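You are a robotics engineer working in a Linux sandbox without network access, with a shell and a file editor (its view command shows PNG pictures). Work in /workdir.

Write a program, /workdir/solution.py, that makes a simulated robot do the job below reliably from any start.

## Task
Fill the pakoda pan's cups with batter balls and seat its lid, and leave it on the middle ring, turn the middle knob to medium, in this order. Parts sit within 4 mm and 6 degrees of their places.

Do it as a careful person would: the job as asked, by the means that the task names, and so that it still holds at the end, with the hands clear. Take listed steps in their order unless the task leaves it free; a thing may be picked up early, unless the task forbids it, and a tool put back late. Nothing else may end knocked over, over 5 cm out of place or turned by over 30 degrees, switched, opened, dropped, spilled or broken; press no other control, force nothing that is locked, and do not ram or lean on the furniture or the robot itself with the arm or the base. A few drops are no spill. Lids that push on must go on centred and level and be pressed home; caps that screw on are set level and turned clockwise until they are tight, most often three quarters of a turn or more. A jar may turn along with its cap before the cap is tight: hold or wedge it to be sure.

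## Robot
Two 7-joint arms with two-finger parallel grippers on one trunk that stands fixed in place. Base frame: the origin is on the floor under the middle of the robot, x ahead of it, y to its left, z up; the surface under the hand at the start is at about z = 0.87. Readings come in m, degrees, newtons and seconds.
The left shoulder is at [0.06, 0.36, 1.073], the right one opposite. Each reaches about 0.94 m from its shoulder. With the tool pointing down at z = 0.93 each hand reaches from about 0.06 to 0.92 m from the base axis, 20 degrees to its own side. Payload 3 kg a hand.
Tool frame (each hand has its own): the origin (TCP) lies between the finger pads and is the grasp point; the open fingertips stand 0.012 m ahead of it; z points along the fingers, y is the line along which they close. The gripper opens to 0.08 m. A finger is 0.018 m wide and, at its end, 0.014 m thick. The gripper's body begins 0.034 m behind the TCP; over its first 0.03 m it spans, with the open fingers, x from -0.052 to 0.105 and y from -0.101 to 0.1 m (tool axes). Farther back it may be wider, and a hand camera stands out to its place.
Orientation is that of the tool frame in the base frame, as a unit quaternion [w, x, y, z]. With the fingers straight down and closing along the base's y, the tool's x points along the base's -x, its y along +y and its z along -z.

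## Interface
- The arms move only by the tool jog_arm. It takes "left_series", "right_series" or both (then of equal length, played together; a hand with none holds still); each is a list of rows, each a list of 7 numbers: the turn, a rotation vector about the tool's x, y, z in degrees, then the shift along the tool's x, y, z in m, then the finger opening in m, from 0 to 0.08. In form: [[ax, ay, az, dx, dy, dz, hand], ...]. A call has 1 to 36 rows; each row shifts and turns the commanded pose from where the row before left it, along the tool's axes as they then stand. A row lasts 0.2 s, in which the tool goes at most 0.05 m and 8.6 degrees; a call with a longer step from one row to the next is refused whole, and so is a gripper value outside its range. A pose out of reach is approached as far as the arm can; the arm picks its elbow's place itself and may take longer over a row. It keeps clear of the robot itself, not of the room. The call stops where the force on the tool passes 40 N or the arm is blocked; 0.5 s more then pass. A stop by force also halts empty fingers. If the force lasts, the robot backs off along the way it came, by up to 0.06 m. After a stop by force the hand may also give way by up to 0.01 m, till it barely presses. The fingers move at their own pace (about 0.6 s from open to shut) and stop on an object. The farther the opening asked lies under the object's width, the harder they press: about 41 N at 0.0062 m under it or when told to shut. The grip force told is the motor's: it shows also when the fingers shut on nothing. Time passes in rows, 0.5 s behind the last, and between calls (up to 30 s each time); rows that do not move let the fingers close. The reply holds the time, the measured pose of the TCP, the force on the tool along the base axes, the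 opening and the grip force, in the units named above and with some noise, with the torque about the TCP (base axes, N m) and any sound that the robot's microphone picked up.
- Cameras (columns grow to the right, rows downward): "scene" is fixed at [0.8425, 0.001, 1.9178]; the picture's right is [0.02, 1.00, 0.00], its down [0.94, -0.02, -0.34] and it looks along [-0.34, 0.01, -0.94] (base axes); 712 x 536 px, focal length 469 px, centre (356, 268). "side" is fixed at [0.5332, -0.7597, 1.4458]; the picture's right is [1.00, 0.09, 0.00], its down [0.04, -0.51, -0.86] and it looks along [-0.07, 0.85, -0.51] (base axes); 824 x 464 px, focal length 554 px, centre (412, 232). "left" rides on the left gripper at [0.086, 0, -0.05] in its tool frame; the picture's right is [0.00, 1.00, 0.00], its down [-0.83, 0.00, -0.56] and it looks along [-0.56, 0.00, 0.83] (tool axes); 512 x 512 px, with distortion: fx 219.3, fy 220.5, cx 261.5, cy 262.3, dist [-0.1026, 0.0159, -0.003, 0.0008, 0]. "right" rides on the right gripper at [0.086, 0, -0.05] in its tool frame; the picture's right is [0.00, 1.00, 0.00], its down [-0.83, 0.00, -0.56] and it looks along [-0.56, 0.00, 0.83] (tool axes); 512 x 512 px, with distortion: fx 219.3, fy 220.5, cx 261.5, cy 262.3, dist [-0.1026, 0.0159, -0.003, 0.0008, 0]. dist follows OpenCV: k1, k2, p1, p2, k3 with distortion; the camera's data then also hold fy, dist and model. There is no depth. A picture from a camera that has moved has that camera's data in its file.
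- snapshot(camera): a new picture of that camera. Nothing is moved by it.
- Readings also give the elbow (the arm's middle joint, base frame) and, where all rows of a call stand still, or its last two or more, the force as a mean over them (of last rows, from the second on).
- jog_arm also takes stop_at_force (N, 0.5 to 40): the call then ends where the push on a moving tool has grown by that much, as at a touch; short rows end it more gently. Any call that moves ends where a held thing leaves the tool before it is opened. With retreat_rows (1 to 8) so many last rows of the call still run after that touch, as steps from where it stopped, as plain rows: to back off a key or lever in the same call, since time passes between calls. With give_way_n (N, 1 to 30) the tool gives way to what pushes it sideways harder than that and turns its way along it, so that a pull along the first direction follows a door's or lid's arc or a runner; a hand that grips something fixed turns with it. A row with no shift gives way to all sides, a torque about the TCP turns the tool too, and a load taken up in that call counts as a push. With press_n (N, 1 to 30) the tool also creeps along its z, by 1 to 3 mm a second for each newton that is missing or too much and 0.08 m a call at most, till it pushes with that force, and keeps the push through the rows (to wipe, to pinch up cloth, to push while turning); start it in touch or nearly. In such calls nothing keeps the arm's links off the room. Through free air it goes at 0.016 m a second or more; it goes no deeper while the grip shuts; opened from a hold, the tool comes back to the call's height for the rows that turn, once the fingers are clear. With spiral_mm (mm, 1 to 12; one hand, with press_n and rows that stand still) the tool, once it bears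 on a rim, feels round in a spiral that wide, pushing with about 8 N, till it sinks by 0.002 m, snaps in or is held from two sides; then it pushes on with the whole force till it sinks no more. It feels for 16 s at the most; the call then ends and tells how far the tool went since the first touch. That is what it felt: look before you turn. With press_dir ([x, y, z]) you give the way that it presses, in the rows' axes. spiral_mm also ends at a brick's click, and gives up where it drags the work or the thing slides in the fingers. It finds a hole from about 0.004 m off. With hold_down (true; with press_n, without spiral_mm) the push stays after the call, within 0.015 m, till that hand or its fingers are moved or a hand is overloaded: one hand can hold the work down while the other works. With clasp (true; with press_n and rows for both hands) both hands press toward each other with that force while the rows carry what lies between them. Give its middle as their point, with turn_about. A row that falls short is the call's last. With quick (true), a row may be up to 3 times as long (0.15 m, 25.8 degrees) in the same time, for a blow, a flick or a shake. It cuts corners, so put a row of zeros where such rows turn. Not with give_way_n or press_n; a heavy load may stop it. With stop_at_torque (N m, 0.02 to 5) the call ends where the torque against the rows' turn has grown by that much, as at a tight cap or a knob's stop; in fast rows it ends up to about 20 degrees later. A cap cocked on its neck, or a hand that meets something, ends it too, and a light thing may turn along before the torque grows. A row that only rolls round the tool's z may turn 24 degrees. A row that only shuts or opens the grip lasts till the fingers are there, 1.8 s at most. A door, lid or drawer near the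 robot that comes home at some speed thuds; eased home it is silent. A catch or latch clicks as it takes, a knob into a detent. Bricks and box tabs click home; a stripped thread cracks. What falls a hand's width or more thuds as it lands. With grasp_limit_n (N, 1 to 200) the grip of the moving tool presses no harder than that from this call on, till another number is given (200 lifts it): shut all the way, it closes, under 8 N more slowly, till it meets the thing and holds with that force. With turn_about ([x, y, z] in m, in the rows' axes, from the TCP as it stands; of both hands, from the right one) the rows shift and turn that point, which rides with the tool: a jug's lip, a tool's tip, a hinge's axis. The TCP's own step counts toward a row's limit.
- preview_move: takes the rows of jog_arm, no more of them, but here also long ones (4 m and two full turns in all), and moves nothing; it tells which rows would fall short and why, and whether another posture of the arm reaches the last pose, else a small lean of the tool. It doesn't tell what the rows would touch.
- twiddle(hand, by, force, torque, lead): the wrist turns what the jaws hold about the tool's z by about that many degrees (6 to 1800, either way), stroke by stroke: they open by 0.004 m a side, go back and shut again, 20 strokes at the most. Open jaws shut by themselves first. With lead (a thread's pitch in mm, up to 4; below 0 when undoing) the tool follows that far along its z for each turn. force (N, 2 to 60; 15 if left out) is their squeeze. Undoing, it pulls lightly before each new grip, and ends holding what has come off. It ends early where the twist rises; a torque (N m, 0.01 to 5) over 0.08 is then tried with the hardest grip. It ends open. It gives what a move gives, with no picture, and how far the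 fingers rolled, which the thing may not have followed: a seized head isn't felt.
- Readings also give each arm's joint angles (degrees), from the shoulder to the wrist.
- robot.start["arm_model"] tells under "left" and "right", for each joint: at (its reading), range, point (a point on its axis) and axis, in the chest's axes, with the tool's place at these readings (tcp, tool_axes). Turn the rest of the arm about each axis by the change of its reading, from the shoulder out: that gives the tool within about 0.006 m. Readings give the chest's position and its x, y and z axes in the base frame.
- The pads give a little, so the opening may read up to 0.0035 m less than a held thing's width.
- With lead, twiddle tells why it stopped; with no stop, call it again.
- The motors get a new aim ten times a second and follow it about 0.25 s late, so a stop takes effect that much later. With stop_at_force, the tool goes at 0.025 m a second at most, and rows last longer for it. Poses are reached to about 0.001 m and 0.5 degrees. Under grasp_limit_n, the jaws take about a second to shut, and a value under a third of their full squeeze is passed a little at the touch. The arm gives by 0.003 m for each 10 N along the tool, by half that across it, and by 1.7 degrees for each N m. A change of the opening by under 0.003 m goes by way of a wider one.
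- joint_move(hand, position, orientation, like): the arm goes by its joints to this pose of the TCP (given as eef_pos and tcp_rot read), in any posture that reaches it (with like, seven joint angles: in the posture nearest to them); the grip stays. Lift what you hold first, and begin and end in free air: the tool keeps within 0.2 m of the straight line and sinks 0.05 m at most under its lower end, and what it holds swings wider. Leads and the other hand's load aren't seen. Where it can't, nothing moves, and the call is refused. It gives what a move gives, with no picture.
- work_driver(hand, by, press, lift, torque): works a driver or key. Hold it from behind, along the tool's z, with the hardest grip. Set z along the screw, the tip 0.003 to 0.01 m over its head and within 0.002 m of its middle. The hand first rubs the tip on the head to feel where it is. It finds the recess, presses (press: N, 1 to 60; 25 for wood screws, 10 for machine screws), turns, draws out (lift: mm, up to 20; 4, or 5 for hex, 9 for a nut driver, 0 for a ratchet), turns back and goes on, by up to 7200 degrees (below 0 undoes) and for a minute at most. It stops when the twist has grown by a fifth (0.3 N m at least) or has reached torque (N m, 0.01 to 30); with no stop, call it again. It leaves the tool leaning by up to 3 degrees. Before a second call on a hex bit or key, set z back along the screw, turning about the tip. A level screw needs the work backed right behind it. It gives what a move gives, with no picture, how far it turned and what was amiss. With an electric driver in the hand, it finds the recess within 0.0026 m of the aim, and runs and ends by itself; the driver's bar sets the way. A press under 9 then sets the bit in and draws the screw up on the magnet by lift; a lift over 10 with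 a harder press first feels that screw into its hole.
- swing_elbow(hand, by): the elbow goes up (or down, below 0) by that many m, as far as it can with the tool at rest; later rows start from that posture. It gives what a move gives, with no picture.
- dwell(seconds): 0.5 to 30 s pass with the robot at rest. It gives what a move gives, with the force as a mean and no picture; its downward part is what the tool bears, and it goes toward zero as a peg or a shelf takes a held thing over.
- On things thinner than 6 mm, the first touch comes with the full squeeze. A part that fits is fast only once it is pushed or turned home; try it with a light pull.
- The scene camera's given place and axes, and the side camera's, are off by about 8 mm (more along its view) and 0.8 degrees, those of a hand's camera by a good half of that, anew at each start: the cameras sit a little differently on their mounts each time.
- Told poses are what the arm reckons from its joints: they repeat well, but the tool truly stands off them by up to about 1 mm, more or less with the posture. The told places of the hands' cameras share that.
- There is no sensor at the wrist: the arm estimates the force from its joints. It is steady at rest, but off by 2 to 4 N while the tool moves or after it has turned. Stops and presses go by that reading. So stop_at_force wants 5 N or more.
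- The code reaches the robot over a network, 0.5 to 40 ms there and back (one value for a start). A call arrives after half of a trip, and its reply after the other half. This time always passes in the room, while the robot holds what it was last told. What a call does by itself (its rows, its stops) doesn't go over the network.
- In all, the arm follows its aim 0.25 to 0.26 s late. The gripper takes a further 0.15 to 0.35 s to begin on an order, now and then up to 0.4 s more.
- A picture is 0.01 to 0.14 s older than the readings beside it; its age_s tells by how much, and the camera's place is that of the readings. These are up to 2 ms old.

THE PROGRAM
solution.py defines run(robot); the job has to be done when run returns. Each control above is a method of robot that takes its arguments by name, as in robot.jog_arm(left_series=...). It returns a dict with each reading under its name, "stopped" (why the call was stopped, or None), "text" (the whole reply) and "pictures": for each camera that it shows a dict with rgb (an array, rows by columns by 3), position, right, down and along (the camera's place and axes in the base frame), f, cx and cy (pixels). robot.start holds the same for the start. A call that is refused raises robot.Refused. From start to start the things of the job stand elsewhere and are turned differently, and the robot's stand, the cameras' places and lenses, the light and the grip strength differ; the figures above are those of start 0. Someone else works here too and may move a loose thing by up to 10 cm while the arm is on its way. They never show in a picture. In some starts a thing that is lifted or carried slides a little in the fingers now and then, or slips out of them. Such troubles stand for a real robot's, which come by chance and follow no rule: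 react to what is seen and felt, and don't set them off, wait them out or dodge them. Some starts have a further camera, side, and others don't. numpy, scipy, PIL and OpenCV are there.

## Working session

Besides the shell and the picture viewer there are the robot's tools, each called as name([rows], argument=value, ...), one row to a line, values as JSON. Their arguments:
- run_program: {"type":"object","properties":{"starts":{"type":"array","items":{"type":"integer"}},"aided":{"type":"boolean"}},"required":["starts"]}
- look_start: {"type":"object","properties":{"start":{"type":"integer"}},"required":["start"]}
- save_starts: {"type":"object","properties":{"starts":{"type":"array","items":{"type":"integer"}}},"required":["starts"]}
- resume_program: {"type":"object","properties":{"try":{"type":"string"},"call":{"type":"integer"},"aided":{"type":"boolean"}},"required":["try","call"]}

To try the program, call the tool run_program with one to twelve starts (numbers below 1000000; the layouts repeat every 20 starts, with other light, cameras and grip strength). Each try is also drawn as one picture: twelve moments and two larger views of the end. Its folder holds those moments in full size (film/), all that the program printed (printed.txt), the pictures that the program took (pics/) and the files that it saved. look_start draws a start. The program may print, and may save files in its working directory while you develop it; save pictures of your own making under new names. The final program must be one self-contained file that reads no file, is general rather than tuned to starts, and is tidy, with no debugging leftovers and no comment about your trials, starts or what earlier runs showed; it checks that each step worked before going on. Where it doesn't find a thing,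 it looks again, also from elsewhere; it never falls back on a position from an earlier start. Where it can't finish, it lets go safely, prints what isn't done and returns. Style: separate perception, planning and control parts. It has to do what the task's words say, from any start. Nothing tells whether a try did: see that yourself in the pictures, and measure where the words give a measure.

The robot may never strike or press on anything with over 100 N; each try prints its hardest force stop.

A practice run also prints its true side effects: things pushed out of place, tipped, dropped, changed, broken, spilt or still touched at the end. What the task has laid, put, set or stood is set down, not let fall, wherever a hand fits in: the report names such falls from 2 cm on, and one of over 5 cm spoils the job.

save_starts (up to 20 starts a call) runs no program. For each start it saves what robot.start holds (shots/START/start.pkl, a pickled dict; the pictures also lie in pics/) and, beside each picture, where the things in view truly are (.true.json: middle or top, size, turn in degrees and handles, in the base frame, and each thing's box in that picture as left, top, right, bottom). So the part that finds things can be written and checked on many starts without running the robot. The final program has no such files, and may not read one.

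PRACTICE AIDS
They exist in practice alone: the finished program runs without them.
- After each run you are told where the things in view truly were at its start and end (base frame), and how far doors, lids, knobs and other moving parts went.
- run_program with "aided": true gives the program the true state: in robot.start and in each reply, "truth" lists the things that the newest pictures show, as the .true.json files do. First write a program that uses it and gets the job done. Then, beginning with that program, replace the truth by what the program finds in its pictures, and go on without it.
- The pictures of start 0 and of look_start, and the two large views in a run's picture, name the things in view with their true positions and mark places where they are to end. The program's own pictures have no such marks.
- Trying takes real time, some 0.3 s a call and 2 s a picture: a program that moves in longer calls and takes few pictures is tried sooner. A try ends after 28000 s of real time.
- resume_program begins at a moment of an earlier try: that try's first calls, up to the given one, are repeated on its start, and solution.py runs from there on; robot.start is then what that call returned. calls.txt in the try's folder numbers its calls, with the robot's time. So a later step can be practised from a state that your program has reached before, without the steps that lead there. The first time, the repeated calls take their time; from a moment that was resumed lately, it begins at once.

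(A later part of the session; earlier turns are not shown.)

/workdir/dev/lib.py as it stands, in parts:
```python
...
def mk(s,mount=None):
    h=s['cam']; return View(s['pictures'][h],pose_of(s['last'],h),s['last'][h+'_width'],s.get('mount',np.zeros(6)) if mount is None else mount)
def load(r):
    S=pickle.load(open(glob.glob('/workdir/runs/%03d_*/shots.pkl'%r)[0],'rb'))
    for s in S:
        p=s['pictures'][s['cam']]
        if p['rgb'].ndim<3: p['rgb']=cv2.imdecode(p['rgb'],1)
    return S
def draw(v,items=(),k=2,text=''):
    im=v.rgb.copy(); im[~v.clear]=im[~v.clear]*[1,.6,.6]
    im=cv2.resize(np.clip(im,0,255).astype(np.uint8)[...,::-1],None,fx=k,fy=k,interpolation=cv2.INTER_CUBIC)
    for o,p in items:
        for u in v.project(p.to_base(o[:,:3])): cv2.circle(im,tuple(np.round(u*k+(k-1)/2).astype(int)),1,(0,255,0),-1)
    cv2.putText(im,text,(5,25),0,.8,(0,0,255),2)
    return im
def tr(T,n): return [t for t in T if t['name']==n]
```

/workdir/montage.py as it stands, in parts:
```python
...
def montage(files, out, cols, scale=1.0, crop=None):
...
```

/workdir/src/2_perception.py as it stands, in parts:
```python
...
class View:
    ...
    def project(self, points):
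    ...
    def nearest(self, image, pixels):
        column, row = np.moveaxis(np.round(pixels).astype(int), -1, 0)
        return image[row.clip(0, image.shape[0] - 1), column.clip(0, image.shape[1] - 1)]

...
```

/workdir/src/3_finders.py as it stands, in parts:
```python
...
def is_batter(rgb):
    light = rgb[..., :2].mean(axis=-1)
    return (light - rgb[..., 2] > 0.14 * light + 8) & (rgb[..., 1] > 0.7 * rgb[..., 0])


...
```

run_program(starts=[0,3,6,17], aided=true)

```text
start 0: the program ran to its end; ended at 321 s after 195 calls; force stops 0; side effects: none; picture: runs/011_start0/film.png
truly, at the start (base frame, m): middle ring top [0.844, 0.104, 0.916], turned -90.0 degrees; pakoda pan middle [0.389, 0.096, 0.888], turned -177.0 degrees; batter ball middle [0.358, -0.072, 0.888], turned -90.0 degrees; batter ball middle [0.303, -0.066, 0.888], turned -137.0 degrees; batter ball middle [0.354, -0.13, 0.888], turned -110.0 degrees; batter ball middle [0.307, -0.196, 0.888], turned -98.0 degrees; batter ball middle [0.466, -0.23, 0.888], turned 107.0 degrees; batter ball middle [0.4, -0.188, 0.888], turned -70.0 degrees; batter ball middle [0.316, -0.288, 0.884], turned 111.0 degrees; glass lid middle [0.381, 0.337, 0.904], turned -153.0 degrees; middle knob middle [0.588, -0.106, 0.904], turned to 0.0 degrees (shut 0.0, open 160.0); pakoda middle [0.698, 0.298, 0.933], turned 43.0 degrees; frying pan middle [0.704, 0.274, 0.948], turned -114.0 degrees; pakoda middle [0.688, 0.344, 0.933], turned 82.0 degrees; pakoda middle [0.734, 0.326, 0.932], turned 129.0 degrees; pakoda middle [0.712, 0.386, 0.932], turned -27.0 degrees
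truly, at the end (base frame, m): middle ring top [0.844, 0.104, 0.916], turned -90.0 degrees; pakoda pan middle [0.389, 0.096, 0.888], turned -177.0 degrees; batter ball middle [0.388, 0.095, 0.893], turned -127.0 degrees; batter ball middle [0.418, 0.049, 0.893], turned -14.0 degrees; batter ball middle [0.443, 0.098, 0.893], turned -118.0 degrees; batter ball middle [0.358, 0.142, 0.893], turned -43.0 degrees; batter ball middle [0.334, 0.092, 0.893], turned 20.0 degrees; batter ball middle [0.415, 0.144, 0.893], turned -27.0 degrees; batter ball middle [0.366, 0.047, 0.893], turned 101.0 degrees; glass lid middle [0.389, 0.095, 0.925], turned -155.0 degrees; middle knob middle [0.588, -0.106, 0.904], turned to 0.0 degrees (shut 0.0, open 160.0); paper towel middle [0.415, -0.52, 0.87], its own corners [[0.308, -0.439, 0.871], [0.334, -0.627, 0.87], [0.522, -0.601, 0.87], [0.496, -0.413, 0.87]], 100% lying open; front right knob middle [0.588, -0.262, 0.904], turned to 0.0 degrees (shut 0.0, open 160.0); large steel plate middle [0.69, -0.5, 0.882], turned -90.0 degrees; pakoda middle [0.712, 0.386, 0.932], turned -27.0 degrees; pakoda middle [0.688, 0.344, 0.933], turned 82.0 degrees
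truly, parts that move: middle knob turns from 0 (shut) to 160 (open) degrees: 0 at the start, 0 to 0 on the way, 0 at the end; front left knob turns from 0 (shut) to 160 (open) degrees: 160 at the start, 160 to 160 on the way, 160 at the end; back left knob turns from 0 (shut) to 160 (open) degrees: 0 at the start, 0 to 0 on the way, 0 at the end; back right knob turns from 0 (shut) to 160 (open) degrees: 0 at the start, 0 to 0 on the way, 0 at the end; front right knob turns from 0 (shut) to 160 (open) degrees: 0 at the start, 0 to 0 on the way, 0 at the end
Not done: seating the lid, setting the pan on the middle ring, turning the middle knob to medium (the lid doesn't sit on the pan).
calls 195 pictures 59 t 320.9

start 3: the program ran to its end; ended at 325 s after 226 calls; force stops 0; side effects: none; picture: runs/011_start3/film.png
truly, at the start (base frame, m): middle ring top [0.894, 0.054, 0.916], turned -90.0 degrees; pakoda pan middle [0.457, 0.115, 0.888], turned -90.0 degrees; batter ball middle [0.422, -0.07, 0.888], turned -90.0 degrees; batter ball middle [0.549, -0.072, 0.888], turned 120.0 degrees; batter ball middle [0.367, -0.057, 0.888], turned 147.0 degrees; batter ball middle [0.459, -0.135, 0.888], turned 69.0 degrees; batter ball middle [0.491, -0.051, 0.888], turned -166.0 degrees; batter ball middle [0.395, -0.218, 0.888], turned 63.0 degrees; batter ball middle [0.391, -0.129, 0.888], turned -173.0 degrees; glass lid middle [0.455, 0.37, 0.904], turned -90.0 degrees; middle knob middle [0.638, -0.156, 0.904], turned to 0.0 degrees (shut 0.0, open 160.0); pakoda middle [0.748, 0.248, 0.933], turned 43.0 degrees; pakoda middle [0.738, 0.294, 0.933], turned 82.0 degrees; frying pan middle [0.754, 0.224, 0.948], turned -114.0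 degrees; long steel tray middle [0.457, 0.115, 0.876], turned -90.0 degrees; front left knob middle [0.638, 0.0, 0.904], turned to 160.0 degrees (shut 0.0, open 160.0)
truly, at the end (base frame, m): middle ring top [0.894, 0.054, 0.916], turned -90.0 degrees; pakoda pan middle [0.457, 0.115, 0.888], turned -90.0 degrees; batter ball middle [0.504, 0.143, 0.893], turned -65.0 degrees; batter ball middle [0.411, 0.143, 0.893], turned 90.0 degrees; batter ball middle [0.367, -0.057, 0.888], turned 147.0 degrees; batter ball middle [0.457, 0.173, 0.893], turned 138.0 degrees; batter ball middle [0.457, 0.116, 0.893], turned -110.0 degrees; batter ball middle [0.458, 0.06, 0.893], turned 88.0 degrees; batter ball middle [0.408, 0.09, 0.893], turned -163.0 degrees; glass lid middle [0.455, 0.37, 0.904], turned -90.0 degrees; middle knob middle [0.638, -0.156, 0.904], turned to 0.0 degrees (shut 0.0, open 160.0); paper towel middle [0.465, -0.57, 0.87], its own corners [[0.358, -0.489, 0.871], [0.384, -0.677, 0.87], [0.572, -0.651, 0.87], [0.546, -0.463, 0.87]], 100% lying open; front right knob middle [0.638, -0.312, 0.904], turned to 0.0 degrees (shut 0.0, open 160.0)
truly, parts that move: middle knob turns from 0 (shut) to 160 (open) degrees: 0 at the start, 0 to 0 on the way, 0 at the end; front left knob turns from 0 (shut) to 160 (open) degrees: 160 at the start, 160 to 160 on the way, 160 at the end; front right knob turns from 0 (shut) to 160 (open) degrees: 0 at the start, 0 to 0 on the way, 0 at the end; back left knob turns from 0 (shut) to 160 (open) degrees: 0 at the start, 0 to 0 on the way, 0 at the end; back right knob turns from 0 (shut) to 160 (open) degrees: 0 at the start, 0 to 0 on the way, 0 at the end
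Not done: filling the cups with batter balls, seating the lid, setting the pan on the middle ring, turning the middle knob to medium (some cups are still empty).
calls 226 pictures 93 t 324.6

start 6: the program ran to its end; ended at 518 s after 423 calls; force stops 0; side effects: none; picture: runs/011_start6/film.png
truly, at the start (base frame, m): middle ring top [0.844, -0.046, 0.916], turned -90.0 degrees; pakoda pan middle [0.408, -0.039, 0.888], turned -91.0 degrees; batter ball middle [0.37, -0.223, 0.888], turned -91.0 degrees; batter ball middle [0.48, -0.234, 0.888], turned 29.0 degrees; batter ball middle [0.351, -0.282, 0.888], turned -30.0 degrees; batter ball middle [0.311, -0.367, 0.888], turned -168.0 degrees; batter ball middle [0.498, -0.359, 0.888], turned 94.0 degrees; batter ball middle [0.498, -0.292, 0.888], turned -97.0 degrees; batter ball middle [0.404, -0.349, 0.888], turned -133.0 degrees; glass lid middle [0.412, 0.216, 0.904], turned -91.0 degrees; middle knob middle [0.588, -0.256, 0.904], turned to 0.0 degrees (shut 0.0, open 160.0); pakoda middle [0.698, 0.148, 0.933], turned 43.0 degrees; frying pan middle [0.704, 0.124, 0.948], turned -114.0 degrees; pakoda middle [0.688, 0.194, 0.933], turned 82.0 degrees; pakoda middle [0.734, 0.176, 0.932], turned 129.0 degrees; pakoda middle [0.712, 0.236, 0.932], turned -27.0 degrees
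truly, at the end (base frame, m): middle ring top [0.844, -0.046, 0.916], turned -90.0 degrees; pakoda pan middle [0.408, -0.039, 0.888], turned -91.0 degrees; batter ball middle [0.408, -0.039, 0.893], turned -87.0 degrees; batter ball middle [0.458, -0.011, 0.893], turned 79.0 degrees; batter ball middle [0.41, 0.017, 0.893], turned 48.0 degrees; batter ball middle [0.311, -0.367, 0.888], turned -168.0 degrees; batter ball middle [0.408, -0.094, 0.893], turned -178.0 degrees; batter ball middle [0.359, -0.011, 0.893], turned -128.0 degrees; batter ball middle [0.358, -0.066, 0.893], turned -150.0 degrees; glass lid middle [0.412, 0.216, 0.904], turned -91.0 degrees; middle knob middle [0.588, -0.256, 0.904], turned to 0.0 degrees (shut 0.0, open 160.0); front right knob middle [0.588, -0.412, 0.904], turned to 0.0 degrees (shut 0.0, open 160.0); paper towel middle [0.415, -0.67, 0.87], its own corners [[0.308, -0.589, 0.871], [0.334, -0.777, 0.87], [0.522, -0.751, 0.87], [0.496, -0.563, 0.87]], 100% lying open; back right knob middle [0.588, -0.334, 0.904], turned to 0.0 degrees (shut 0.0, open 160.0); batter bowl middle [0.68, 0.655, 0.911], turned -90.0 degrees; large steel plate middle [0.69, -0.65, 0.882], turned -90.0 degrees
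truly, parts that move: middle knob turns from 0 (shut) to 160 (open) degrees: 0 at the start, 0 to 0 on the way, 0 at the end; front right knob turns from 0 (shut) to 160 (open) degrees: 0 at the start, 0 to 0 on the way, 0 at the end; back right knob turns from 0 (shut) to 160 (open) degrees: 0 at the start, 0 to 0 on the way, 0 at the end; front left knob turns from 0 (shut) to 160 (open) degrees: 160 at the start, 160 to 160 on the way, 160 at the end; back left knob turns from 0 (shut) to 160 (open) degrees: 0 at the start, 0 to 0 on the way, 0 at the end
ar as the arm can': "row 2 (row 2: the arm would meet the robot's body; short by 0.004 m and 0.0 degrees)"}
  !! 349 fill_cups/pick_ball/feel {'right hand out of reach, approached as far as the arm can': "row 2 (row 2: the arm would meet the robot's body; short by 0.005 m and 0.0 degrees)"}
  !! 358 fill_cups/pick_ball/feel {'right hand out of reach, approached as far as the arm can': "row 2 (row 2: the arm would meet the robot's body; short by 0.004 m and 0.0 degrees)"}
  !! 363 fill_cups/pick_ball/feel {'right hand out of reach, approached as far as the arm can': "row 2 (row 2: the arm would meet the robot's body; short by 0.005 m and 0.0 degrees)"}
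  !! 368 fill_cups/pick_ball/feel {'right hand out of reach, approached as far as the arm can': "row 2 (row 2: the arm would meet the robot's body; short by 0.005 m and 0.0 degrees)"}
  !! 373 fill_cups/pick_ball/feel {'right hand out of reach, approached as far as the arm can': "row 2 (row 2: the arm would meet the robot's body; short by 0.005 m and 0.0 degrees)"}
  !! 382 fill_cups/pick_ball/feel {'right hand out of reach, approached as far as the arm can': "row 2 (row 2: the arm would meet the robot's body; short by 0.005 m and 0.0 degrees)"}
  !! 387 fill_cups/pick_ball/feel {'right hand out of reach, approached as far as the arm can': "row 2 (row 2: the arm would meet the robot's body; short by 0.005 m and 0.0 degrees)"}
  !! 392 fill_cups/pick_ball/feel {'right hand out of reach, approached as far as the arm can': "row 2 (row 2: the arm would meet the robot's body; short by 0.005 m and 0.0 degrees)"}
  !! 397 fill_cups/pick_ball/feel {'right hand out of reach, approached as far as the arm can': "row 2 (row 2: the arm would meet the robot's body; short by 0.005 m and 0.0 degrees)"}
  !! 406 fill_cups/pick_ball/feel {'right hand out of reach, approached as far as the arm can': "row 2 (row 2: the arm would meet the robot's body; short by 0.005 m and 0.0 degrees)"}
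  !! 411 fill_cups/pick_ball/feel {'right hand out of reach, approached as far as the arm can': "row 2 (row 2: the arm would meet the robot's body; short by 0.005 m and 0.0 degrees)"}
  !! 416 fill_cups/pick_ball/feel {'right hand out of reach, approached as far as the arm can': "row 2 (row 2: the arm would meet the robot's body; short by 0.004 m and 0.0 degrees)"}
  !! 421 fill_cups/pick_ball/feel {'right hand out of reach, approached as far as the arm can': "row 2 (row 2: the arm would meet the robot's body; short by 0.004 m and 0.0 degrees)"}

start 17: the program ran to its end; ended at 357 s after 215 calls; force stops 0; side effects: none; picture: runs/011_start17/film.png
truly, at the start (base frame, m): middle ring top [0.844, 0.104, 0.916], turned -90.0 degrees; pakoda pan middle [0.399, 0.12, 0.888], turned 84.0 degrees; batter ball middle [0.353, -0.069, 0.888], turned -90.0 degrees; batter ball middle [0.481, -0.047, 0.888], turned -176.0 degrees; batter ball middle [0.453, -0.225, 0.888], turned 76.0 degrees; batter ball middle [0.308, -0.189, 0.888], turned 157.0 degrees; batter ball middle [0.406, -0.052, 0.888], turned 137.0 degrees; batter ball middle [0.35, -0.289, 0.884], turned -144.0 degrees; batter ball middle [0.392, -0.214, 0.888], turned 73.0 degrees; glass lid middle [0.391, 0.371, 0.904], turned -90.0 degrees; middle knob middle [0.588, -0.106, 0.904], turned to 0.0 degrees (shut 0.0, open 160.0); front right knob middle [0.588, -0.262, 0.904], turned to 0.0 degrees (shut 0.0, open 160.0); back right knob middle [0.588, -0.184, 0.904], turned to 0.0 degrees (shut 0.0, open 160.0); front left knob middle [0.588, 0.05, 0.904], turned to 160.0 degrees (shut 0.0, open 160.0); long steel tray middle [0.39, 0.116, 0.876], turned -90.0 degrees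; pakoda middle [0.698, 0.298, 0.933], turned 43.0 degrees
truly, at the end (base frame, m): middle ring top [0.844, 0.104, 0.916], turned -90.0 degrees; pakoda pan middle [0.398, 0.12, 0.888], turned 85.0 degrees; batter ball middle [0.403, 0.174, 0.893], turned -26.0 degrees; batter ball middle [0.449, 0.143, 0.893], turned -152.0 degrees; batter ball middle [0.392, 0.065, 0.893], turned 144.0 degrees; batter ball middle [0.353, 0.153, 0.893], turned 117.0 degrees; batter ball middle [0.398, 0.12, 0.893], turned 103.0 degrees; batter ball middle [0.443, 0.088, 0.893], turned 111.0 degrees; batter ball middle [0.347, 0.094, 0.893], turned -13.0 degrees; glass lid middle [0.394, 0.118, 0.93], turned -89.0 degrees; middle knob middle [0.588, -0.106, 0.904], turned to 0.0 degrees (shut 0.0, open 160.0); paper towel middle [0.415, -0.52, 0.87], its own corners [[0.308, -0.439, 0.871], [0.334, -0.627, 0.87], [0.522, -0.601, 0.87], [0.496, -0.413, 0.87]], 100% lying open; front right knob middle [0.588, -0.262, 0.904], turned to 0.0 degrees (shut 0.0, open 160.0); large steel plate middle [0.69, -0.5, 0.882], turned -90.0 degrees; pakoda middle [0.712, 0.386, 0.932], turned -27.0 degrees; pakoda middle [0.688, 0.344, 0.933], turned 82.0 degrees
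truly, parts that move: middle knob turns from 0 (shut) to 160 (open) degrees: 0 at the start, 0 to 0 on the way, 0 at the end; front right knob turns from 0 (shut) to 160 (open) degrees: 0 at the start, 0 to 0 on the way, 0 at the end; back right knob turns from 0 (shut) to 160 (open) degrees: 0 at the start, 0 to 0 on the way, 0 at the end; front left knob turns from 0 (shut) to 160 (open) degrees: 160 at the start, 160 to 160 on the way, 160 at the end; back left knob turns from 0 (shut) to 160 (open) degrees: 0 at the start, 0 to 0 on the way, 0 at the end
Not done: seating the lid, setting the pan on the middle ring, turning the middle knob to medium (the lid doesn't sit on the pan).
calls 215 pictures 69 t 356.8
```

```bash
cd /workdir && grep -n "seat_lid" runs/011_start0/log.txt | head -1 && awk '/seat_lid/{f=1} f' runs/011_start0/log.txt | cut -c1-170 | head -75
```

```text
199:124 219.8 seat_lid/sight_lid/travel left 9 [0.4376, 0.3689, 1.0693] F [0.3, 1.4, 0.8] w 0.06 0.1
124 219.8 seat_lid/sight_lid/travel left 9 [0.4376, 0.3689, 1.0693] F [0.3, 1.4, 0.8] w 0.06 0.1
125 PIC 39 seat_lid/sight_lid
    refine LID [0.3813 0.337  0.874 ] 0.0 [0.87] err [ 0.3 -0.   0. ] yaw -153.0 tilt 0
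    refine LID [0.3796 0.3357 0.881 ] 0.0 [0.67] err [-1.4 -1.3  7. ] yaw -153.0 tilt 0
    refine LID [0.3813 0.3345 0.892 ] 0.0 [0.5] err [ 0.3 -2.5 18. ] yaw -153.0 tilt 0
    refine LID [0.3798 0.3346 0.8951] 0.0 [0.49] err [-1.2 -2.4 21.1] yaw -153.0 tilt 0
126 222.3 seat_lid/sight_lid/travel left 8 [0.3815, 0.3365, 0.9743] F [1.3, 1.4, 0.1] w 0.06 0.1
127 PIC 40 seat_lid/sight_lid
    refine LID [0.3807 0.3365 0.8738] 0.0 [0.85, 0.8] err [-0.3 -0.5 -0.2] yaw -153.0 tilt 0
128 225.5 seat_lid/pick_lid/feel left 13 [0.3808, 0.3366, 0.9275] F [-0.6, -1.0, -0.7] w 0.06 0.1
129 227.0 seat_lid/pick_lid/grip left 1 [0.3807, 0.3365, 0.9276] F [-0.7, -0.6, 0.2] w 0.0309 41.7
130 229.9 seat_lid/put_lid left 12 [0.3886, 0.1554, 0.9724] F [-0.3, 0.3, -1.1] w 0.0309 41.1
131 PIC 41 seat_lid/put_lid
    refine PAN [0.3883 0.0959 0.8744] -87.3 [0.68] err [-0.7 -0.1  0.4] yaw -177.0 tilt 0
    refine LID_BAND [0.3883 0.1546 0.9186] 0.0 [0.74] err [-0.7 -0.4  0.6] yaw -153.0 tilt 0
132 231.6 seat_lid/put_lid left 5 [0.3878, 0.0969, 0.9718] F [-1.1, -0.6, -2.3] w 0.0309 41.3
133 233.3 seat_lid/put_lid/feel left 8 [0.3891, 0.0973, 0.9527] F [0.8, -1.1, -2.5] w 0.0309 41.2
  !! 133 seat_lid/put_lid/feel {'stopped': "stopped in row 6 (left hand): the force on the tool changed by as much as was asked; the commanded pose now lies on the row's 
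134 234.4 seat_lid/put_lid/grip left 1 [0.3891, 0.0973, 0.9527] F [0.2, 0.1, -0.9] w 0.06 0.1
135 236.5 seat_lid/sight_lid/travel left 8 [0.4461, 0.1297, 1.0942] F [1.0, -1.3, 0.1] w 0.06 0.1
136 PIC 42 seat_lid/sight_lid
    refine LID [0.3898 0.0907 0.8804] 0.0 [0.53] err [ -0.2  -6.3 -14.6] yaw -155.0 tilt 0
    refine LID [0.3921 0.0971 0.8888] 0.0 [0.69] err [ 2.1  0.1 -6.2] yaw -155.0 tilt 0
    refine LID [0.3898 0.0983 0.9   ] 0.0 [0.77] err [-0.2  1.3  5. ] yaw -155.0 tilt 0
    refine LID [0.3916 0.0947 0.9024] 0.0 [0.73] err [ 1.6 -2.3  7.4] yaw -155.0 tilt 0
137 238.7 seat_lid/sight_lid/travel left 7 [0.3891, 0.0978, 1.0006] F [1.1, 0.3, 0.0] w 0.06 0.0
138 PIC 43 seat_lid/sight_lid
    refine LID [0.3898 0.0982 0.9   ] 0.0 [0.77, 0.58] err [-0.2  1.2  5. ] yaw -155.0 tilt 0
    refine PAN [0.3887 0.0957 0.8744] -87.4 [0.72, 0.64] err [-0.3 -0.3  0.4] yaw -177.0 tilt 0
139 242.0 seat_lid/pick_lid/feel left 13 [0.3906, 0.0982, 0.9541] F [-1.9, 0.7, 0.0] w 0.06 0.1
140 243.8 seat_lid/pick_lid/grip left 1 [0.3905, 0.0983, 0.9541] F [-2.1, 0.2, 1.4] w 0.0306 40.4
141 245.5 seat_lid/put_lid left 6 [0.3883, 0.1558, 0.9726] F [-0.1, -0.6, -1.4] w 0.0306 40.6
142 PIC 44 seat_lid/put_lid
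    refine PAN [0.3886 0.0961 0.8744] -87.2 [0.64] err [-0.4  0.1  0.4] yaw -177.0 tilt 0
    refine LID_BAND [0.3868 0.1547 0.9185] 0.0 [0.66] err [-0.2 -0.3  5.5] yaw -155.0 tilt 0
143 247.2 seat_lid/put_lid left 5 [0.3899, 0.0969, 0.9722] F [-0.6, 0.4, -1.2] w 0.0306 40.8
144 248.8 seat_lid/put_lid/feel left 8 [0.391, 0.0971, 0.9541] F [0.0, -0.5, -2.2] w 0.0306 40.9
  !! 144 seat_lid/put_lid/feel {'stopped': "stopped in row 6 (left hand): the force on the tool changed by as much as was asked; the commanded pose now lies on the row's 
145 250.0 seat_lid/put_lid/grip left 1 [0.3903, 0.0972, 0.9544] F [0.9, -0.4, -0.5] w 0.0596 0.0
146 252.1 seat_lid/sight_lid/travel left 8 [0.4475, 0.129, 1.0953] F [1.1, -1.3, -1.4] w 0.0596 0.0
147 PIC 45 seat_lid/sight_lid
    refine LID [0.3912 0.0915 0.8815] 0.0 [0.59] err [  1.2  -4.5 -13.5] yaw -155.0 tilt 0
    refine LID [0.3924 0.0971 0.8883] 0.0 [0.71] err [ 2.4  1.1 -6.7] yaw -155.0 tilt 0
    refine LID [0.3924 0.0964 0.9001] 0.0 [0.78] err [2.4 0.4 5.1] yaw -155.0 tilt 0
    refine LID [0.392  0.0948 0.9014] 0.0 [0.75] err [ 2.  -1.2  6.4] yaw -155.0 tilt 0
148 254.2 seat_lid/sight_lid/travel left 7 [0.3922, 0.0954, 1.0004] F [0.0, 0.5, 0.2] w 0.0596 0.0
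149 PIC 46 seat_lid/sight_lid
    refine LID [0.3918 0.0966 0.8989] 0.0 [0.78, 0.54] err [1.8 0.6 3.9] yaw -155.0 tilt 0
    refine PAN [0.3887 0.0958 0.8744] -87.4 [0.73, 0.63] err [-0.3 -0.2  0.4] yaw -177.0 tilt 0
150 257.6 seat_lid/pick_lid/feel left 13 [0.3924, 0.0969, 0.953] F [0.1, -1.1, -0.9] w 0.0596 0.1
151 258.7 seat_lid/pick_lid/grip left 1 [0.3923, 0.0969, 0.9531] F [0.1, -2.0, -0.6] w 0.0308 40.8
152 260.4 seat_lid/put_lid left 6 [0.3885, 0.1559, 0.9723] F [1.2, 0.5, -1.7] w 0.0308 40.9
153 PIC 47 seat_lid/put_lid
    refine PAN [0.3886 0.0959 0.8744] -87.3 [0.65] err [-0.4 -0.1  0.4] yaw -177.0 tilt 0
    refine LID_BAND [0.3859 0.1551 0.9181] 0.0 [0.64] err [-1.1  0.1  5.1] yaw -155.0 tilt 0
154 262.1 seat_lid/put_lid left 5 [0.3912, 0.0962, 0.9725] F [0.3, -0.4, -2.2] w 0.0307 40.8
155 263.8 seat_lid/put_lid/feel left 8 [0.3913, 0.0962, 0.9532] F [-0.3, -0.5, -3.8] w 0.0307 40.7
  !! 155 seat_lid/put_lid/feel {'stopped': "stopped in row 6 (left hand): the force on the tool changed by as much as was asked; the commanded pose now lies on the row's 
156 264.9 seat_lid/put_lid/grip left 1 [0.3909, 0.0971, 0.9535] F [-0.4, 0.4, -1.7] w 0.0597 0.1
157 267.0 seat_lid/sight_lid/travel left 8 [0.4466, 0.1282, 1.0945] F [0.7, -1.1, -1.1] w 0.0597 0.0
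158 PIC 48 seat_lid/sight_lid
    refine LID [0.3914 0.0926 0.8879] 0.0 [0.63] err [ 1.4 -3.4 -7.1] yaw -155.0 tilt 0
    refine LID [0.3923 0.0969 0.8887] 0.0 [0.72] err [ 2.3  0.9 -6.3] yaw -155.0 tilt 0
    refine LID [0.3923 0.0957 0.9009] 0.0 [0.77] err [ 2.3 -0.3  5.9] yaw -155.0 tilt 0
    refine LID [0.3904 0.0976 0.9008] 0.0 [0.77] err [0.4 1.6 5.8] yaw -155.0 tilt 0
159 269.2 seat_lid/sight_lid/travel left 7 [0.3893, 0.0976, 1.001] F [0.3, -0.6, -0.1] w 0.0597 0.1
160 PIC 49 seat_lid/sight_lid
    refine LID [0.3909 0.0972 0.9002] 0.0 [0.76, 0.53] err [0.9 1.2 5.2] yaw -155.0 tilt 0
    refine PAN [0.3888 0.0953 0.8744] -87.1 [0.74, 0.65] err [-0.2 -0.7  0.4] yaw -177.0 tilt 0
161 272.7 seat_lid/pick_lid/feel left 13 [0.3914, 0.0971, 0.9542] F [-0.5, 0.5, -1.0] w 0.0597 0.0
162 274.4 seat_lid/pick_lid/grip left 1 [0.3913, 0.0972, 0.9543] F [-0.1, -0.1, 0.4] w 0.0306 40.6
163 276.1 seat_lid/put_lid left 6 [0.3887, 0.1555, 0.9722] F [0.7, 0.7, -2.5] w 0.0306 41.1
164 PIC 50 seat_lid/put_lid
    refine PAN [0.3886 0.0961 0.8744] -87.2 [0.65] err [-0.4  0.1  0.4] yaw -177.0 tilt 0
    refine LID_BAND [0.3867 0.154  0.9181] 0.0 [0.6] err [-0.3 -0.   6.1] yaw -155.0 tilt 0
```

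```bash
cd /workdir && awk '/seat_lid/{f=1} f' runs/011_start17/log.txt | cut -c1-170 | head -60
```

```text
140 250.3 seat_lid/sight_lid/travel left 10 [0.4473, 0.4023, 1.0698] F [0.9, 1.2, -2.6] w 0.06 0.0
141 PIC 47 seat_lid/sight_lid
    refine LID [0.3906 0.3698 0.8744] 0.0 [0.87] err [-0.4 -1.2  0.4] yaw -90.0 tilt 0
    refine LID [0.3906 0.3698 0.8744] 0.0 [0.87] err [-0.4 -1.2  0.4] yaw -90.0 tilt 0
    refine LID [0.3882 0.3701 0.8938] 0.0 [0.5] err [-2.8 -0.9 19.8] yaw -90.0 tilt 0
    refine LID [0.3879 0.3708 0.8959] 0.0 [0.47] err [-3.1 -0.2 21.9] yaw -90.0 tilt 0
142 252.7 seat_lid/sight_lid/travel left 8 [0.3906, 0.3711, 0.9743] F [0.3, -0.6, -2.8] w 0.06 0.0
143 PIC 48 seat_lid/sight_lid
    refine LID [0.3906 0.3701 0.8745] 0.0 [0.88, 0.83] err [-0.4 -0.9  0.5] yaw -90.0 tilt 0
144 255.9 seat_lid/pick_lid/feel left 13 [0.3909, 0.3694, 0.9284] F [0.0, 0.3, 1.3] w 0.06 0.0
145 257.7 seat_lid/pick_lid/grip left 1 [0.3908, 0.3694, 0.9284] F [-0.7, 0.3, 0.9] w 0.031 33.5
146 260.6 seat_lid/put_lid left 12 [0.3972, 0.1794, 0.9717] F [-0.3, 0.7, -1.5] w 0.031 33.7
147 PIC 49 seat_lid/put_lid
    refine PAN [0.3987 0.1193 0.8741] -5.3 [0.73] err [-0.3 -0.7  0.1] yaw 84.0 tilt 0
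    refine LID_BAND [0.3976 0.1793 0.9178] 0.0 [0.76] err [-0.4 -0.7  0.8] yaw -90.0 tilt 0
148 262.3 seat_lid/put_lid left 5 [0.3981, 0.1193, 0.9714] F [-0.4, 1.9, -1.2] w 0.031 33.0
149 264.1 seat_lid/put_lid/feel left 8 [0.399, 0.1191, 0.9492] F [1.6, -0.5, -2.1] w 0.031 34.1
  !! 149 seat_lid/put_lid/feel {'stopped': "stopped in row 7 (left hand): the force on the tool changed by as much as was asked; the commanded pose now lies on the row's 
150 265.2 seat_lid/put_lid/grip left 1 [0.3991, 0.1192, 0.9492] F [1.4, -0.2, -0.1] w 0.06 0.2
151 267.4 seat_lid/sight_lid/travel left 8 [0.4567, 0.1527, 1.0917] F [-0.1, -1.3, -0.2] w 0.06 0.1
152 PIC 50 seat_lid/sight_lid
    refine LID [0.4013 0.1146 0.8839] 0.0 [0.59] err [  1.3  -5.4 -11.1] yaw -91.0 tilt 0
    refine LID [0.4019 0.1196 0.8907] 0.0 [0.71] err [ 1.9 -0.4 -4.3] yaw -91.0 tilt 0
    refine LID [0.3995 0.1185 0.8961] 0.0 [0.72] err [-0.5 -1.5  1.1] yaw -91.0 tilt 0
    refine LID [0.3988 0.121  0.9021] 0.0 [0.74] err [-1.2  1.   7.1] yaw -91.0 tilt 0
153 269.6 seat_lid/sight_lid/travel left 7 [0.3986, 0.1199, 1.0017] F [0.6, -1.6, 0.5] w 0.06 0.0
154 PIC 51 seat_lid/sight_lid
    refine LID [0.3982 0.1206 0.902 ] 0.0 [0.74, 0.59] err [-1.8  0.6  7. ] yaw -91.0 tilt 0
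    refine PAN [0.3986 0.1187 0.8741] -5.4 [0.79, 0.73] err [-0.4 -1.3  0.1] yaw 84.0 tilt 0
155 272.9 seat_lid/pick_lid/feel left 13 [0.3985, 0.1207, 0.9564] F [-0.4, 0.2, 0.1] w 0.06 0.0
156 274.8 seat_lid/pick_lid/grip left 1 [0.3985, 0.1207, 0.9566] F [-0.3, 0.8, -0.4] w 0.0302 34.2
157 276.5 seat_lid/put_lid left 6 [0.399, 0.1787, 0.9724] F [0.8, -0.7, -2.7] w 0.0302 34.0
158 PIC 52 seat_lid/put_lid
    refine PAN [0.399  0.1194 0.8741] -5.4 [0.71] err [ 0.  -0.6  0.1] yaw 84.0 tilt 0
    refine LID_BAND [0.4032 0.1805 0.9178] 0.0 [0.61] err [4.2 1.5 6.8] yaw -91.0 tilt 0
159 278.4 seat_lid/put_lid left 6 [0.3952, 0.118, 0.9731] F [-0.5, 0.4, -2.7] w 0.0302 34.2
160 279.7 seat_lid/put_lid/feel left 8 [0.3949, 0.1182, 0.9621] F [0.2, 0.1, -3.2] w 0.0302 33.7
  !! 160 seat_lid/put_lid/feel {'stopped': "stopped in row 4 (left hand): the force on the tool changed by as much as was asked; the commanded pose now lies on the row's 
161 280.9 seat_lid/put_lid/grip left 1 [0.3948, 0.1182, 0.9622] F [0.0, 0.0, -0.8] w 0.0602 0.0
162 283.0 seat_lid/sight_lid/travel left 8 [0.4562, 0.1532, 1.1038] F [0.0, -0.9, -0.3] w 0.0602 0.2
163 PIC 53 seat_lid/sight_lid
    refine LID [0.3998 0.1134 0.8779] 0.0 [0.5] err [  5.8  -4.6 -16.1] yaw -90.0 tilt 3
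    refine LID [0.4013 0.1147 0.8875] 0.0 [0.54] err [ 7.3 -3.3 -6.5] yaw -90.0 tilt 3
    refine LID [0.3949 0.1173 0.8927] 0.0 [0.68] err [ 0.9 -0.7 -1.3] yaw -90.0 tilt 3
    refine LID [0.3957 0.1185 0.9011] 0.0 [0.66] err [1.7 0.5 7.1] yaw -90.0 tilt 3
164 285.2 seat_lid/sight_lid/travel left 7 [0.3947, 0.1167, 0.9926] F [0.2, 1.2, 0.2] w 0.0602 0.1
165 PIC 54 seat_lid/sight_lid
    refine LID [0.3949 0.1174 0.894 ] 0.0 [0.68, 0.39] err [ 0.9 -0.6 -0. ] yaw -90.0 tilt 3
166 287.2 seat_lid/sight_lid/travel left 7 [0.4524, 0.1509, 1.0889] F [-0.8, -0.8, -0.7] w 0.0602 0.0
167 PIC 55 seat_lid/sight_lid
    refine LID [0.4009 0.1136 0.8761] 0.0 [0.45] err [  6.9  -4.4 -17.9] yaw -90.0 tilt 3
    refine LID [0.4015 0.1153 0.8883] 0.0 [0.53] err [ 7.5 -2.7 -5.7] yaw -90.0 tilt 3
    refine LID [0.3953 0.1174 0.8941] 0.0 [0.68] err [ 1.3 -0.6  0.1] yaw -90.0 tilt 3
    refine LID [0.396  0.1186 0.9015] 0.0 [0.67] err [2.  0.6 7.5] yaw -90.0 tilt 3
168 289.5 seat_lid/sight_lid/travel left 7 [0.3951, 0.1173, 0.9946] F [0.0, -0.5, 0.2] w 0.0602 0.0
169 PIC 56 seat_lid/sight_lid
    refine LID [0.3953 0.1178 0.8937] 0.0 [0.68, 0.44] err [ 1.3 -0.2 -0.3] yaw -90.0 tilt 3
170 291.5 seat_lid/sight_lid/travel left 7 [0.4529, 0.1492, 1.0893] F [-0.9, -1.0, -0.7] w 0.0602 0.0
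171 PIC 57 seat_lid/sight_lid
    refine LID [0.3991 0.1134 0.8801] 0.0 [0.52] err [  5.1  -4.6 -13.9] yaw -90.0 tilt 3
```

```bash
cd /workdir && grep -n "empty_cups\|triangulate" runs/011_start3/log.txt | cut -c1-140 | head -30; grep -n "empty_cups\|triangulate" runs/011_start6/log.txt | cut -c1-140 | head -14
```

```text
86:    empty_cups [0, 1, 2, 3, 4, 5, 6]
93:    triangulate_ball [ 0.4918 -0.0511  0.8892] err [ 0.8 -0.1  1.2] yaw -166.0 tilt 0
107:    triangulate_ball [ 0.4241 -0.0692  0.8861] err [ 2.1  0.8 -1.9] yaw -90.0 tilt 0
127:    triangulate_ball [ 0.4575 -0.1338  0.8858] err [-1.5  1.2 -2.2] yaw 69.0 tilt 0
141:    triangulate_ball [ 0.5474 -0.0719  0.8874] err [-1.6  0.1 -0.6] yaw 120.0 tilt 0
157:    triangulate_ball [ 0.3903 -0.1306  0.8883] err [-0.7 -1.6  0.3] yaw -173.0 tilt 0
175:    triangulate_ball [ 0.3934 -0.2179  0.8841] err [-1.6  0.1 -3.9] yaw 63.0 tilt 0
192:    empty_cups [6]
200:    empty_cups [6]
207:    triangulate_ball None
212:    triangulate_ball None
218:    empty_cups [6]
226:    empty_cups [6]
234:    empty_cups [6]
241:    triangulate_ball None
246:    triangulate_ball None
251:    triangulate_ball None
257:    empty_cups [6]
265:    empty_cups [6]
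273:    empty_cups [6]
281:    empty_cups [6]
289:    empty_cups [6]
297:    empty_cups [6]
305:    empty_cups [6]
312:    triangulate_ball None
318:    empty_cups [6]
325:    triangulate_ball None
86:    empty_cups [0, 1, 2, 3, 4, 5, 6]
93:    triangulate_ball [ 0.3704 -0.2231  0.8875] err [ 0.4 -0.1 -0.5] yaw -91.0 tilt 0
107:    triangulate_ball [ 0.4793 -0.2332  0.8866] err [-0.7  0.8 -1.4] yaw 29.0 tilt 0
121:    triangulate_ball [ 0.3503 -0.2814  0.8875] err [-0.7  0.6 -0.5] yaw -30.0 tilt 0
129:    empty_cups [2, 3, 4, 5, 6]
136:    triangulate_ball [ 0.3599 -0.2714  0.8876] err [-1.1  0.6 -0.4] yaw -20.0 tilt 0
150:    triangulate_ball [ 0.4982 -0.2914  0.8881] err [0.2 0.6 0.1] yaw -97.0 tilt 0
164:    triangulate_ball [ 0.4049 -0.3493  0.8891] err [ 0.9 -0.3  1.1] yaw -133.0 tilt 0
178:    triangulate_ball [ 0.4972 -0.3597  0.8873] err [-0.8 -0.7 -0.7] yaw 94.0 tilt 0
192:    triangulate_ball [ 0.3107 -0.3689  0.8875] err [-0.3 -1.9 -0.5] yaw -168.0 tilt 0
199:    triangulate_ball [ 0.3106 -0.3689  0.8876] err [-0.4 -1.9 -0.4] yaw -168.0 tilt 0
206:    triangulate_ball [ 0.3107 -0.3689  0.8882] err [-0.3 -1.9  0.2] yaw -168.0 tilt 0
213:    triangulate_ball [ 0.3109 -0.3689  0.8877] err [-0.1 -1.9 -0.3] yaw -168.0 tilt 0
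219:    empty_cups [6]
```

```bash
cd /workdir && sed -n 188,216p runs/011_start3/log.txt | cut -c1-170; echo; sed -n 118,128p runs/011_start6/log.txt | cut -c1-250;  sed -n 188,200p runs/011_start6/log.txt | cut -c1-250; grep -h '!!' runs/011_start0/log.txt runs/011_start17/log.txt | cut -c1-100 | head -20; grep -c triang runs/011_start0/log.txt runs/011_start17/log.txt
```

```text
118 PIC 39 fill_cups/pick_ball
119 194.1 fill_cups/find_pan/travel right 9 [0.502, 0.1315, 1.0209] F [2.7, -0.9, -1.9] w 0.0476 0.1
120 PIC 40 fill_cups/find_pan
    refine PAN [0.457  0.1152 0.8732] 0.5 [0.92] err [ 0.   0.2 -0.8] yaw -90.0 tilt 0
    empty_cups [6]
121 197.1 fill_cups/find_loose_balls/travel right 11 [0.4926, -0.1344, 1.1298] F [2.9, -0.9, -4.8] w 0.0476 0.1
122 PIC 41 fill_cups/find_loose_balls
123 199.2 fill_cups/pick_ball/travel right 8 [0.4297, -0.0333, 1.0275] F [2.8, -1.7, -2.6] w 0.0476 0.1
124 PIC 42 fill_cups/pick_ball
125 201.6 fill_cups/find_pan/travel right 9 [0.5025, 0.132, 1.0212] F [3.3, -3.0, -2.1] w 0.0476 0.1
126 PIC 43 fill_cups/find_pan
    refine PAN [0.457  0.1154 0.8732] 0.5 [0.91] err [-0.   0.4 -0.8] yaw -90.0 tilt 0
    empty_cups [6]
127 204.7 fill_cups/find_loose_balls/travel right 11 [0.4909, -0.1353, 1.1287] F [4.0, 0.0, -3.6] w 0.0476 0.1
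128 PIC 44 fill_cups/find_loose_balls
129 206.9 fill_cups/pick_ball/travel right 8 [0.4297, -0.0332, 1.0287] F [2.3, -1.1, -3.6] w 0.0476 0.2
130 PIC 45 fill_cups/pick_ball
131 208.7 fill_cups/pick_ball right 6 [0.3699, -0.0599, 0.9516] F [2.9, -0.3, -2.5] w 0.0476 0.0
132 PIC 46 fill_cups/pick_ball
    triangulate_ball None
133 211.1 fill_cups/pick_ball/travel right 9 [0.4329, -0.0364, 1.0273] F [3.1, -1.4, -3.4] w 0.0476 0.0
134 PIC 47 fill_cups/pick_ball
135 212.9 fill_cups/pick_ball right 6 [0.3706, -0.0586, 0.9515] F [3.1, -0.2, -2.1] w 0.0476 0.0
136 PIC 48 fill_cups/pick_ball
    triangulate_ball None
137 215.2 fill_cups/pick_ball/travel right 9 [0.4321, -0.0359, 1.0282] F [2.3, -2.0, -4.6] w 0.0476 0.1
138 PIC 49 fill_cups/pick_ball
139 217.7 fill_cups/find_pan/travel right 9 [0.5021, 0.1325, 1.0224] F [4.8, -2.5, -2.8] w 0.0476 0.1
140 PIC 50 fill_cups/find_pan

56 PIC 20 fill_cups/pick_ball
57 100.4 fill_cups/pick_ball right 5 [0.3506, -0.2814, 0.9524] F [1.2, -2.5, 2.0] w 0.0479 0.0
58 PIC 21 fill_cups/pick_ball
    triangulate_ball [ 0.3503 -0.2814  0.8875] err [-0.7  0.6 -0.5] yaw -30.0 tilt 0
59 104.0 fill_cups/pick_ball/feel right 15 [0.3499, -0.2814, 0.8971] F [0.3, 2.4, 0.1] w 0.0479 0.1
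60 105.7 fill_cups/pick_ball/grip right 1 [0.3499, -0.2814, 0.8971] F [0.6, 3.4, 0.3] w 0.0304 10.0
61 107.6 fill_cups/place_ball right 13 [0.3781, -0.1399, 0.9414] F [-1.1, 0.5, -0.4] w 0.0106 0.0
  !! 61 fill_cups/place_ball {'stopped': 'stopped in row 8 (right hand): the held thing left the tool; the commanded pose is now the measured one', 'stopped in row 8 (right hand)': 'the held thing left the tool; the commanded pose is now the measured
62 110.3 fill_cups/find_pan/travel right 11 [0.4533, -0.0249, 1.0219] F [-2.3, 1.5, 1.9] w 0.0 10.5
63 PIC 22 fill_cups/find_pan
    refine PAN [ 0.4072 -0.0392  0.8744] -0.5 [0.88] err [-0.8 -0.2  0.4] yaw -91.0 tilt 0
114 194.5 fill_cups/pick_ball/travel right 16 [0.3737, -0.344, 1.0292] F [0.5, 1.6, 2.8] w 0.0479 0.1
115 PIC 36 fill_cups/pick_ball
116 197.7 fill_cups/pick_ball right 5 [0.3101, -0.3683, 0.9518] F [-0.6, 2.5, 1.7] w 0.0479 0.1
117 PIC 37 fill_cups/pick_ball
    triangulate_ball [ 0.3107 -0.3689  0.8875] err [-0.3 -1.9 -0.5] yaw -168.0 tilt 0
118 198.7 fill_cups/pick_ball/feel right 14 [0.31, -0.3681, 0.9494] F [-1.0, -0.9, -1.3] w 0.0479 0.0
  !! 118 fill_cups/pick_ball/feel {'right hand out of reach, approached as far as the arm can': "row 2 (row 2: the arm would meet the robot's body; short by 0.005 m and 0.0 degrees)"}
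119 200.8 fill_cups/pick_ball/travel right 8 [0.3734, -0.3456, 1.0296] F [-0.1, -1.0, 0.8] w 0.0479 0.1
120 PIC 38 fill_cups/pick_ball
121 202.4 fill_cups/pick_ball right 5 [0.3096, -0.3683, 0.9521] F [0.7, -1.0, 0.0] w 0.0479 0.1
122 PIC 39 fill_cups/pick_ball
    triangulate_ball [ 0.3106 -0.3689  0.8876] err [-0.4 -1.9 -0.4] yaw -168.0 tilt 0
123 203.3 fill_cups/pick_ball/feel right 14 [0.3097, -0.3681, 0.9488] F [-0.4, 0.6, 0.1] w 0.0479 0.0
  !! 133 seat_lid/put_lid/feel {'stopped': "stopped in row 6 (left hand): the force on the tool chan
  !! 144 seat_lid/put_lid/feel {'stopped': "stopped in row 6 (left hand): the force on the tool chan
  !! 155 seat_lid/put_lid/feel {'stopped': "stopped in row 6 (left hand): the force on the tool chan
  !! 166 seat_lid/put_lid/feel {'stopped': "stopped in row 6 (left hand): the force on the tool chan
  !! 181 seat_lid/put_lid/feel {'stopped': "stopped in row 5 (left hand): the force on the tool chan
  !! 192 seat_lid/put_lid/feel {'stopped': "stopped in row 6 (left hand): the force on the tool chan
  !! 149 seat_lid/put_lid/feel {'stopped': "stopped in row 7 (left hand): the force on the tool chan
  !! 160 seat_lid/put_lid/feel {'stopped': "stopped in row 4 (left hand): the force on the tool chan
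  !! 179 seat_lid/put_lid/feel {'stopped': "stopped in row 6 (left hand): the force on the tool chan
  !! 190 seat_lid/put_lid/feel {'stopped': "stopped in row 4 (left hand): the force on the tool chan
  !! 201 seat_lid/put_lid/feel {'stopped': "stopped in row 7 (left hand): the force on the tool chan
  !! 212 seat_lid/put_lid/feel {'stopped': "stopped in row 4 (left hand): the force on the tool chan
runs/011_start0/log.txt:8
runs/011_start17/log.txt:11
```

```bash
cd /workdir/dev && python3 - <<'E'
import re
s=open('lib.py').read()
s=s.replace("def load(r):\n    S=pickle.load(open(glob.glob('/workdir/runs/%03d_*/shots.pkl'%r)[0],'rb'))","def load(r,st='*'):\n    S=pickle.load(open(glob.glob('/workdir/runs/%03d_*%s/shots.pkl'%(r,'' if st=='*' else 'start%d'%st))[0],'rb'))")
open('lib.py','w').write(s)
E
cat ../montage.py; python3 - <<'E'
from lib import *
S=load(11,3)
for i in range(30,42): print(i,S[i]['tag'])
E
```

```text
import sys, cv2, numpy as np
def montage(files, out, cols, scale=1.0, crop=None):
    ims=[]
    for f in files:
        im=cv2.imread(f) if isinstance(f,str) else f
        if crop: im=im[crop[1]:crop[3],crop[0]:crop[2]]
        im=cv2.resize(im,None,fx=scale,fy=scale,interpolation=cv2.INTER_AREA if scale<1 else cv2.INTER_CUBIC)
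        ims.append(im)
    h=max(i.shape[0] for i in ims); w=max(i.shape[1] for i in ims)
    rows=(len(ims)+cols-1)//cols
    M=np.zeros((rows*h,cols*w,3),np.uint8)
    for k,i in enumerate(ims):
        M[k//cols*h:k//cols*h+i.shape[0],k%cols*w:k%cols*w+i.shape[1]]=i
    cv2.imwrite(out,M)
30 fill_cups/pick_ball
31 fill_cups/pick_ball
32 fill_cups/place_ball
33 fill_cups/pick_ball
34 fill_cups/pick_ball
35 fill_cups/pick_ball
36 fill_cups/pick_ball
37 fill_cups/place_ball
38 fill_cups/pick_ball
39 fill_cups/pick_ball
40 fill_cups/find_pan
41 fill_cups/find_loose_balls
```

```bash
cd /workdir/dev && python3 - <<'E'
from lib import *
S=load(11,3)
ims=[]
for i in (41,42,46):
    v=mk(S[i]); ims.append(draw(v,k=1,text=str(i)))
for i in (41,42,46):
    v=mk(S[i]); ims.append(np.dstack([is_batter(v.rgb)*255]*3).astype(np.uint8))
    b=[t for t in tr(S[i]['truth'],'batter ball') if t['centre'][2]<0.89]
    for t in b:
        u=v.project(np.array(t['centre'])); print(i,u, v.nearest(v.rgb,u), v.nearest(v.rgb,u+[40,0]))
montage(ims,'/workdir/v/a.png',3)
E
```

```text
41 [312.9852 168.0661] [201.9428 183.0173 122.1145] [246.3587 248.8042 251.8231]
42 [254.9614 196.5112] [250.9665 244.2283 207.4074] [200.2339 210.6984 229.6446]
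46 [260.0508 269.6687] [254.91   253.7708 218.201 ] [243.1131 244.6876 254.9998]
```

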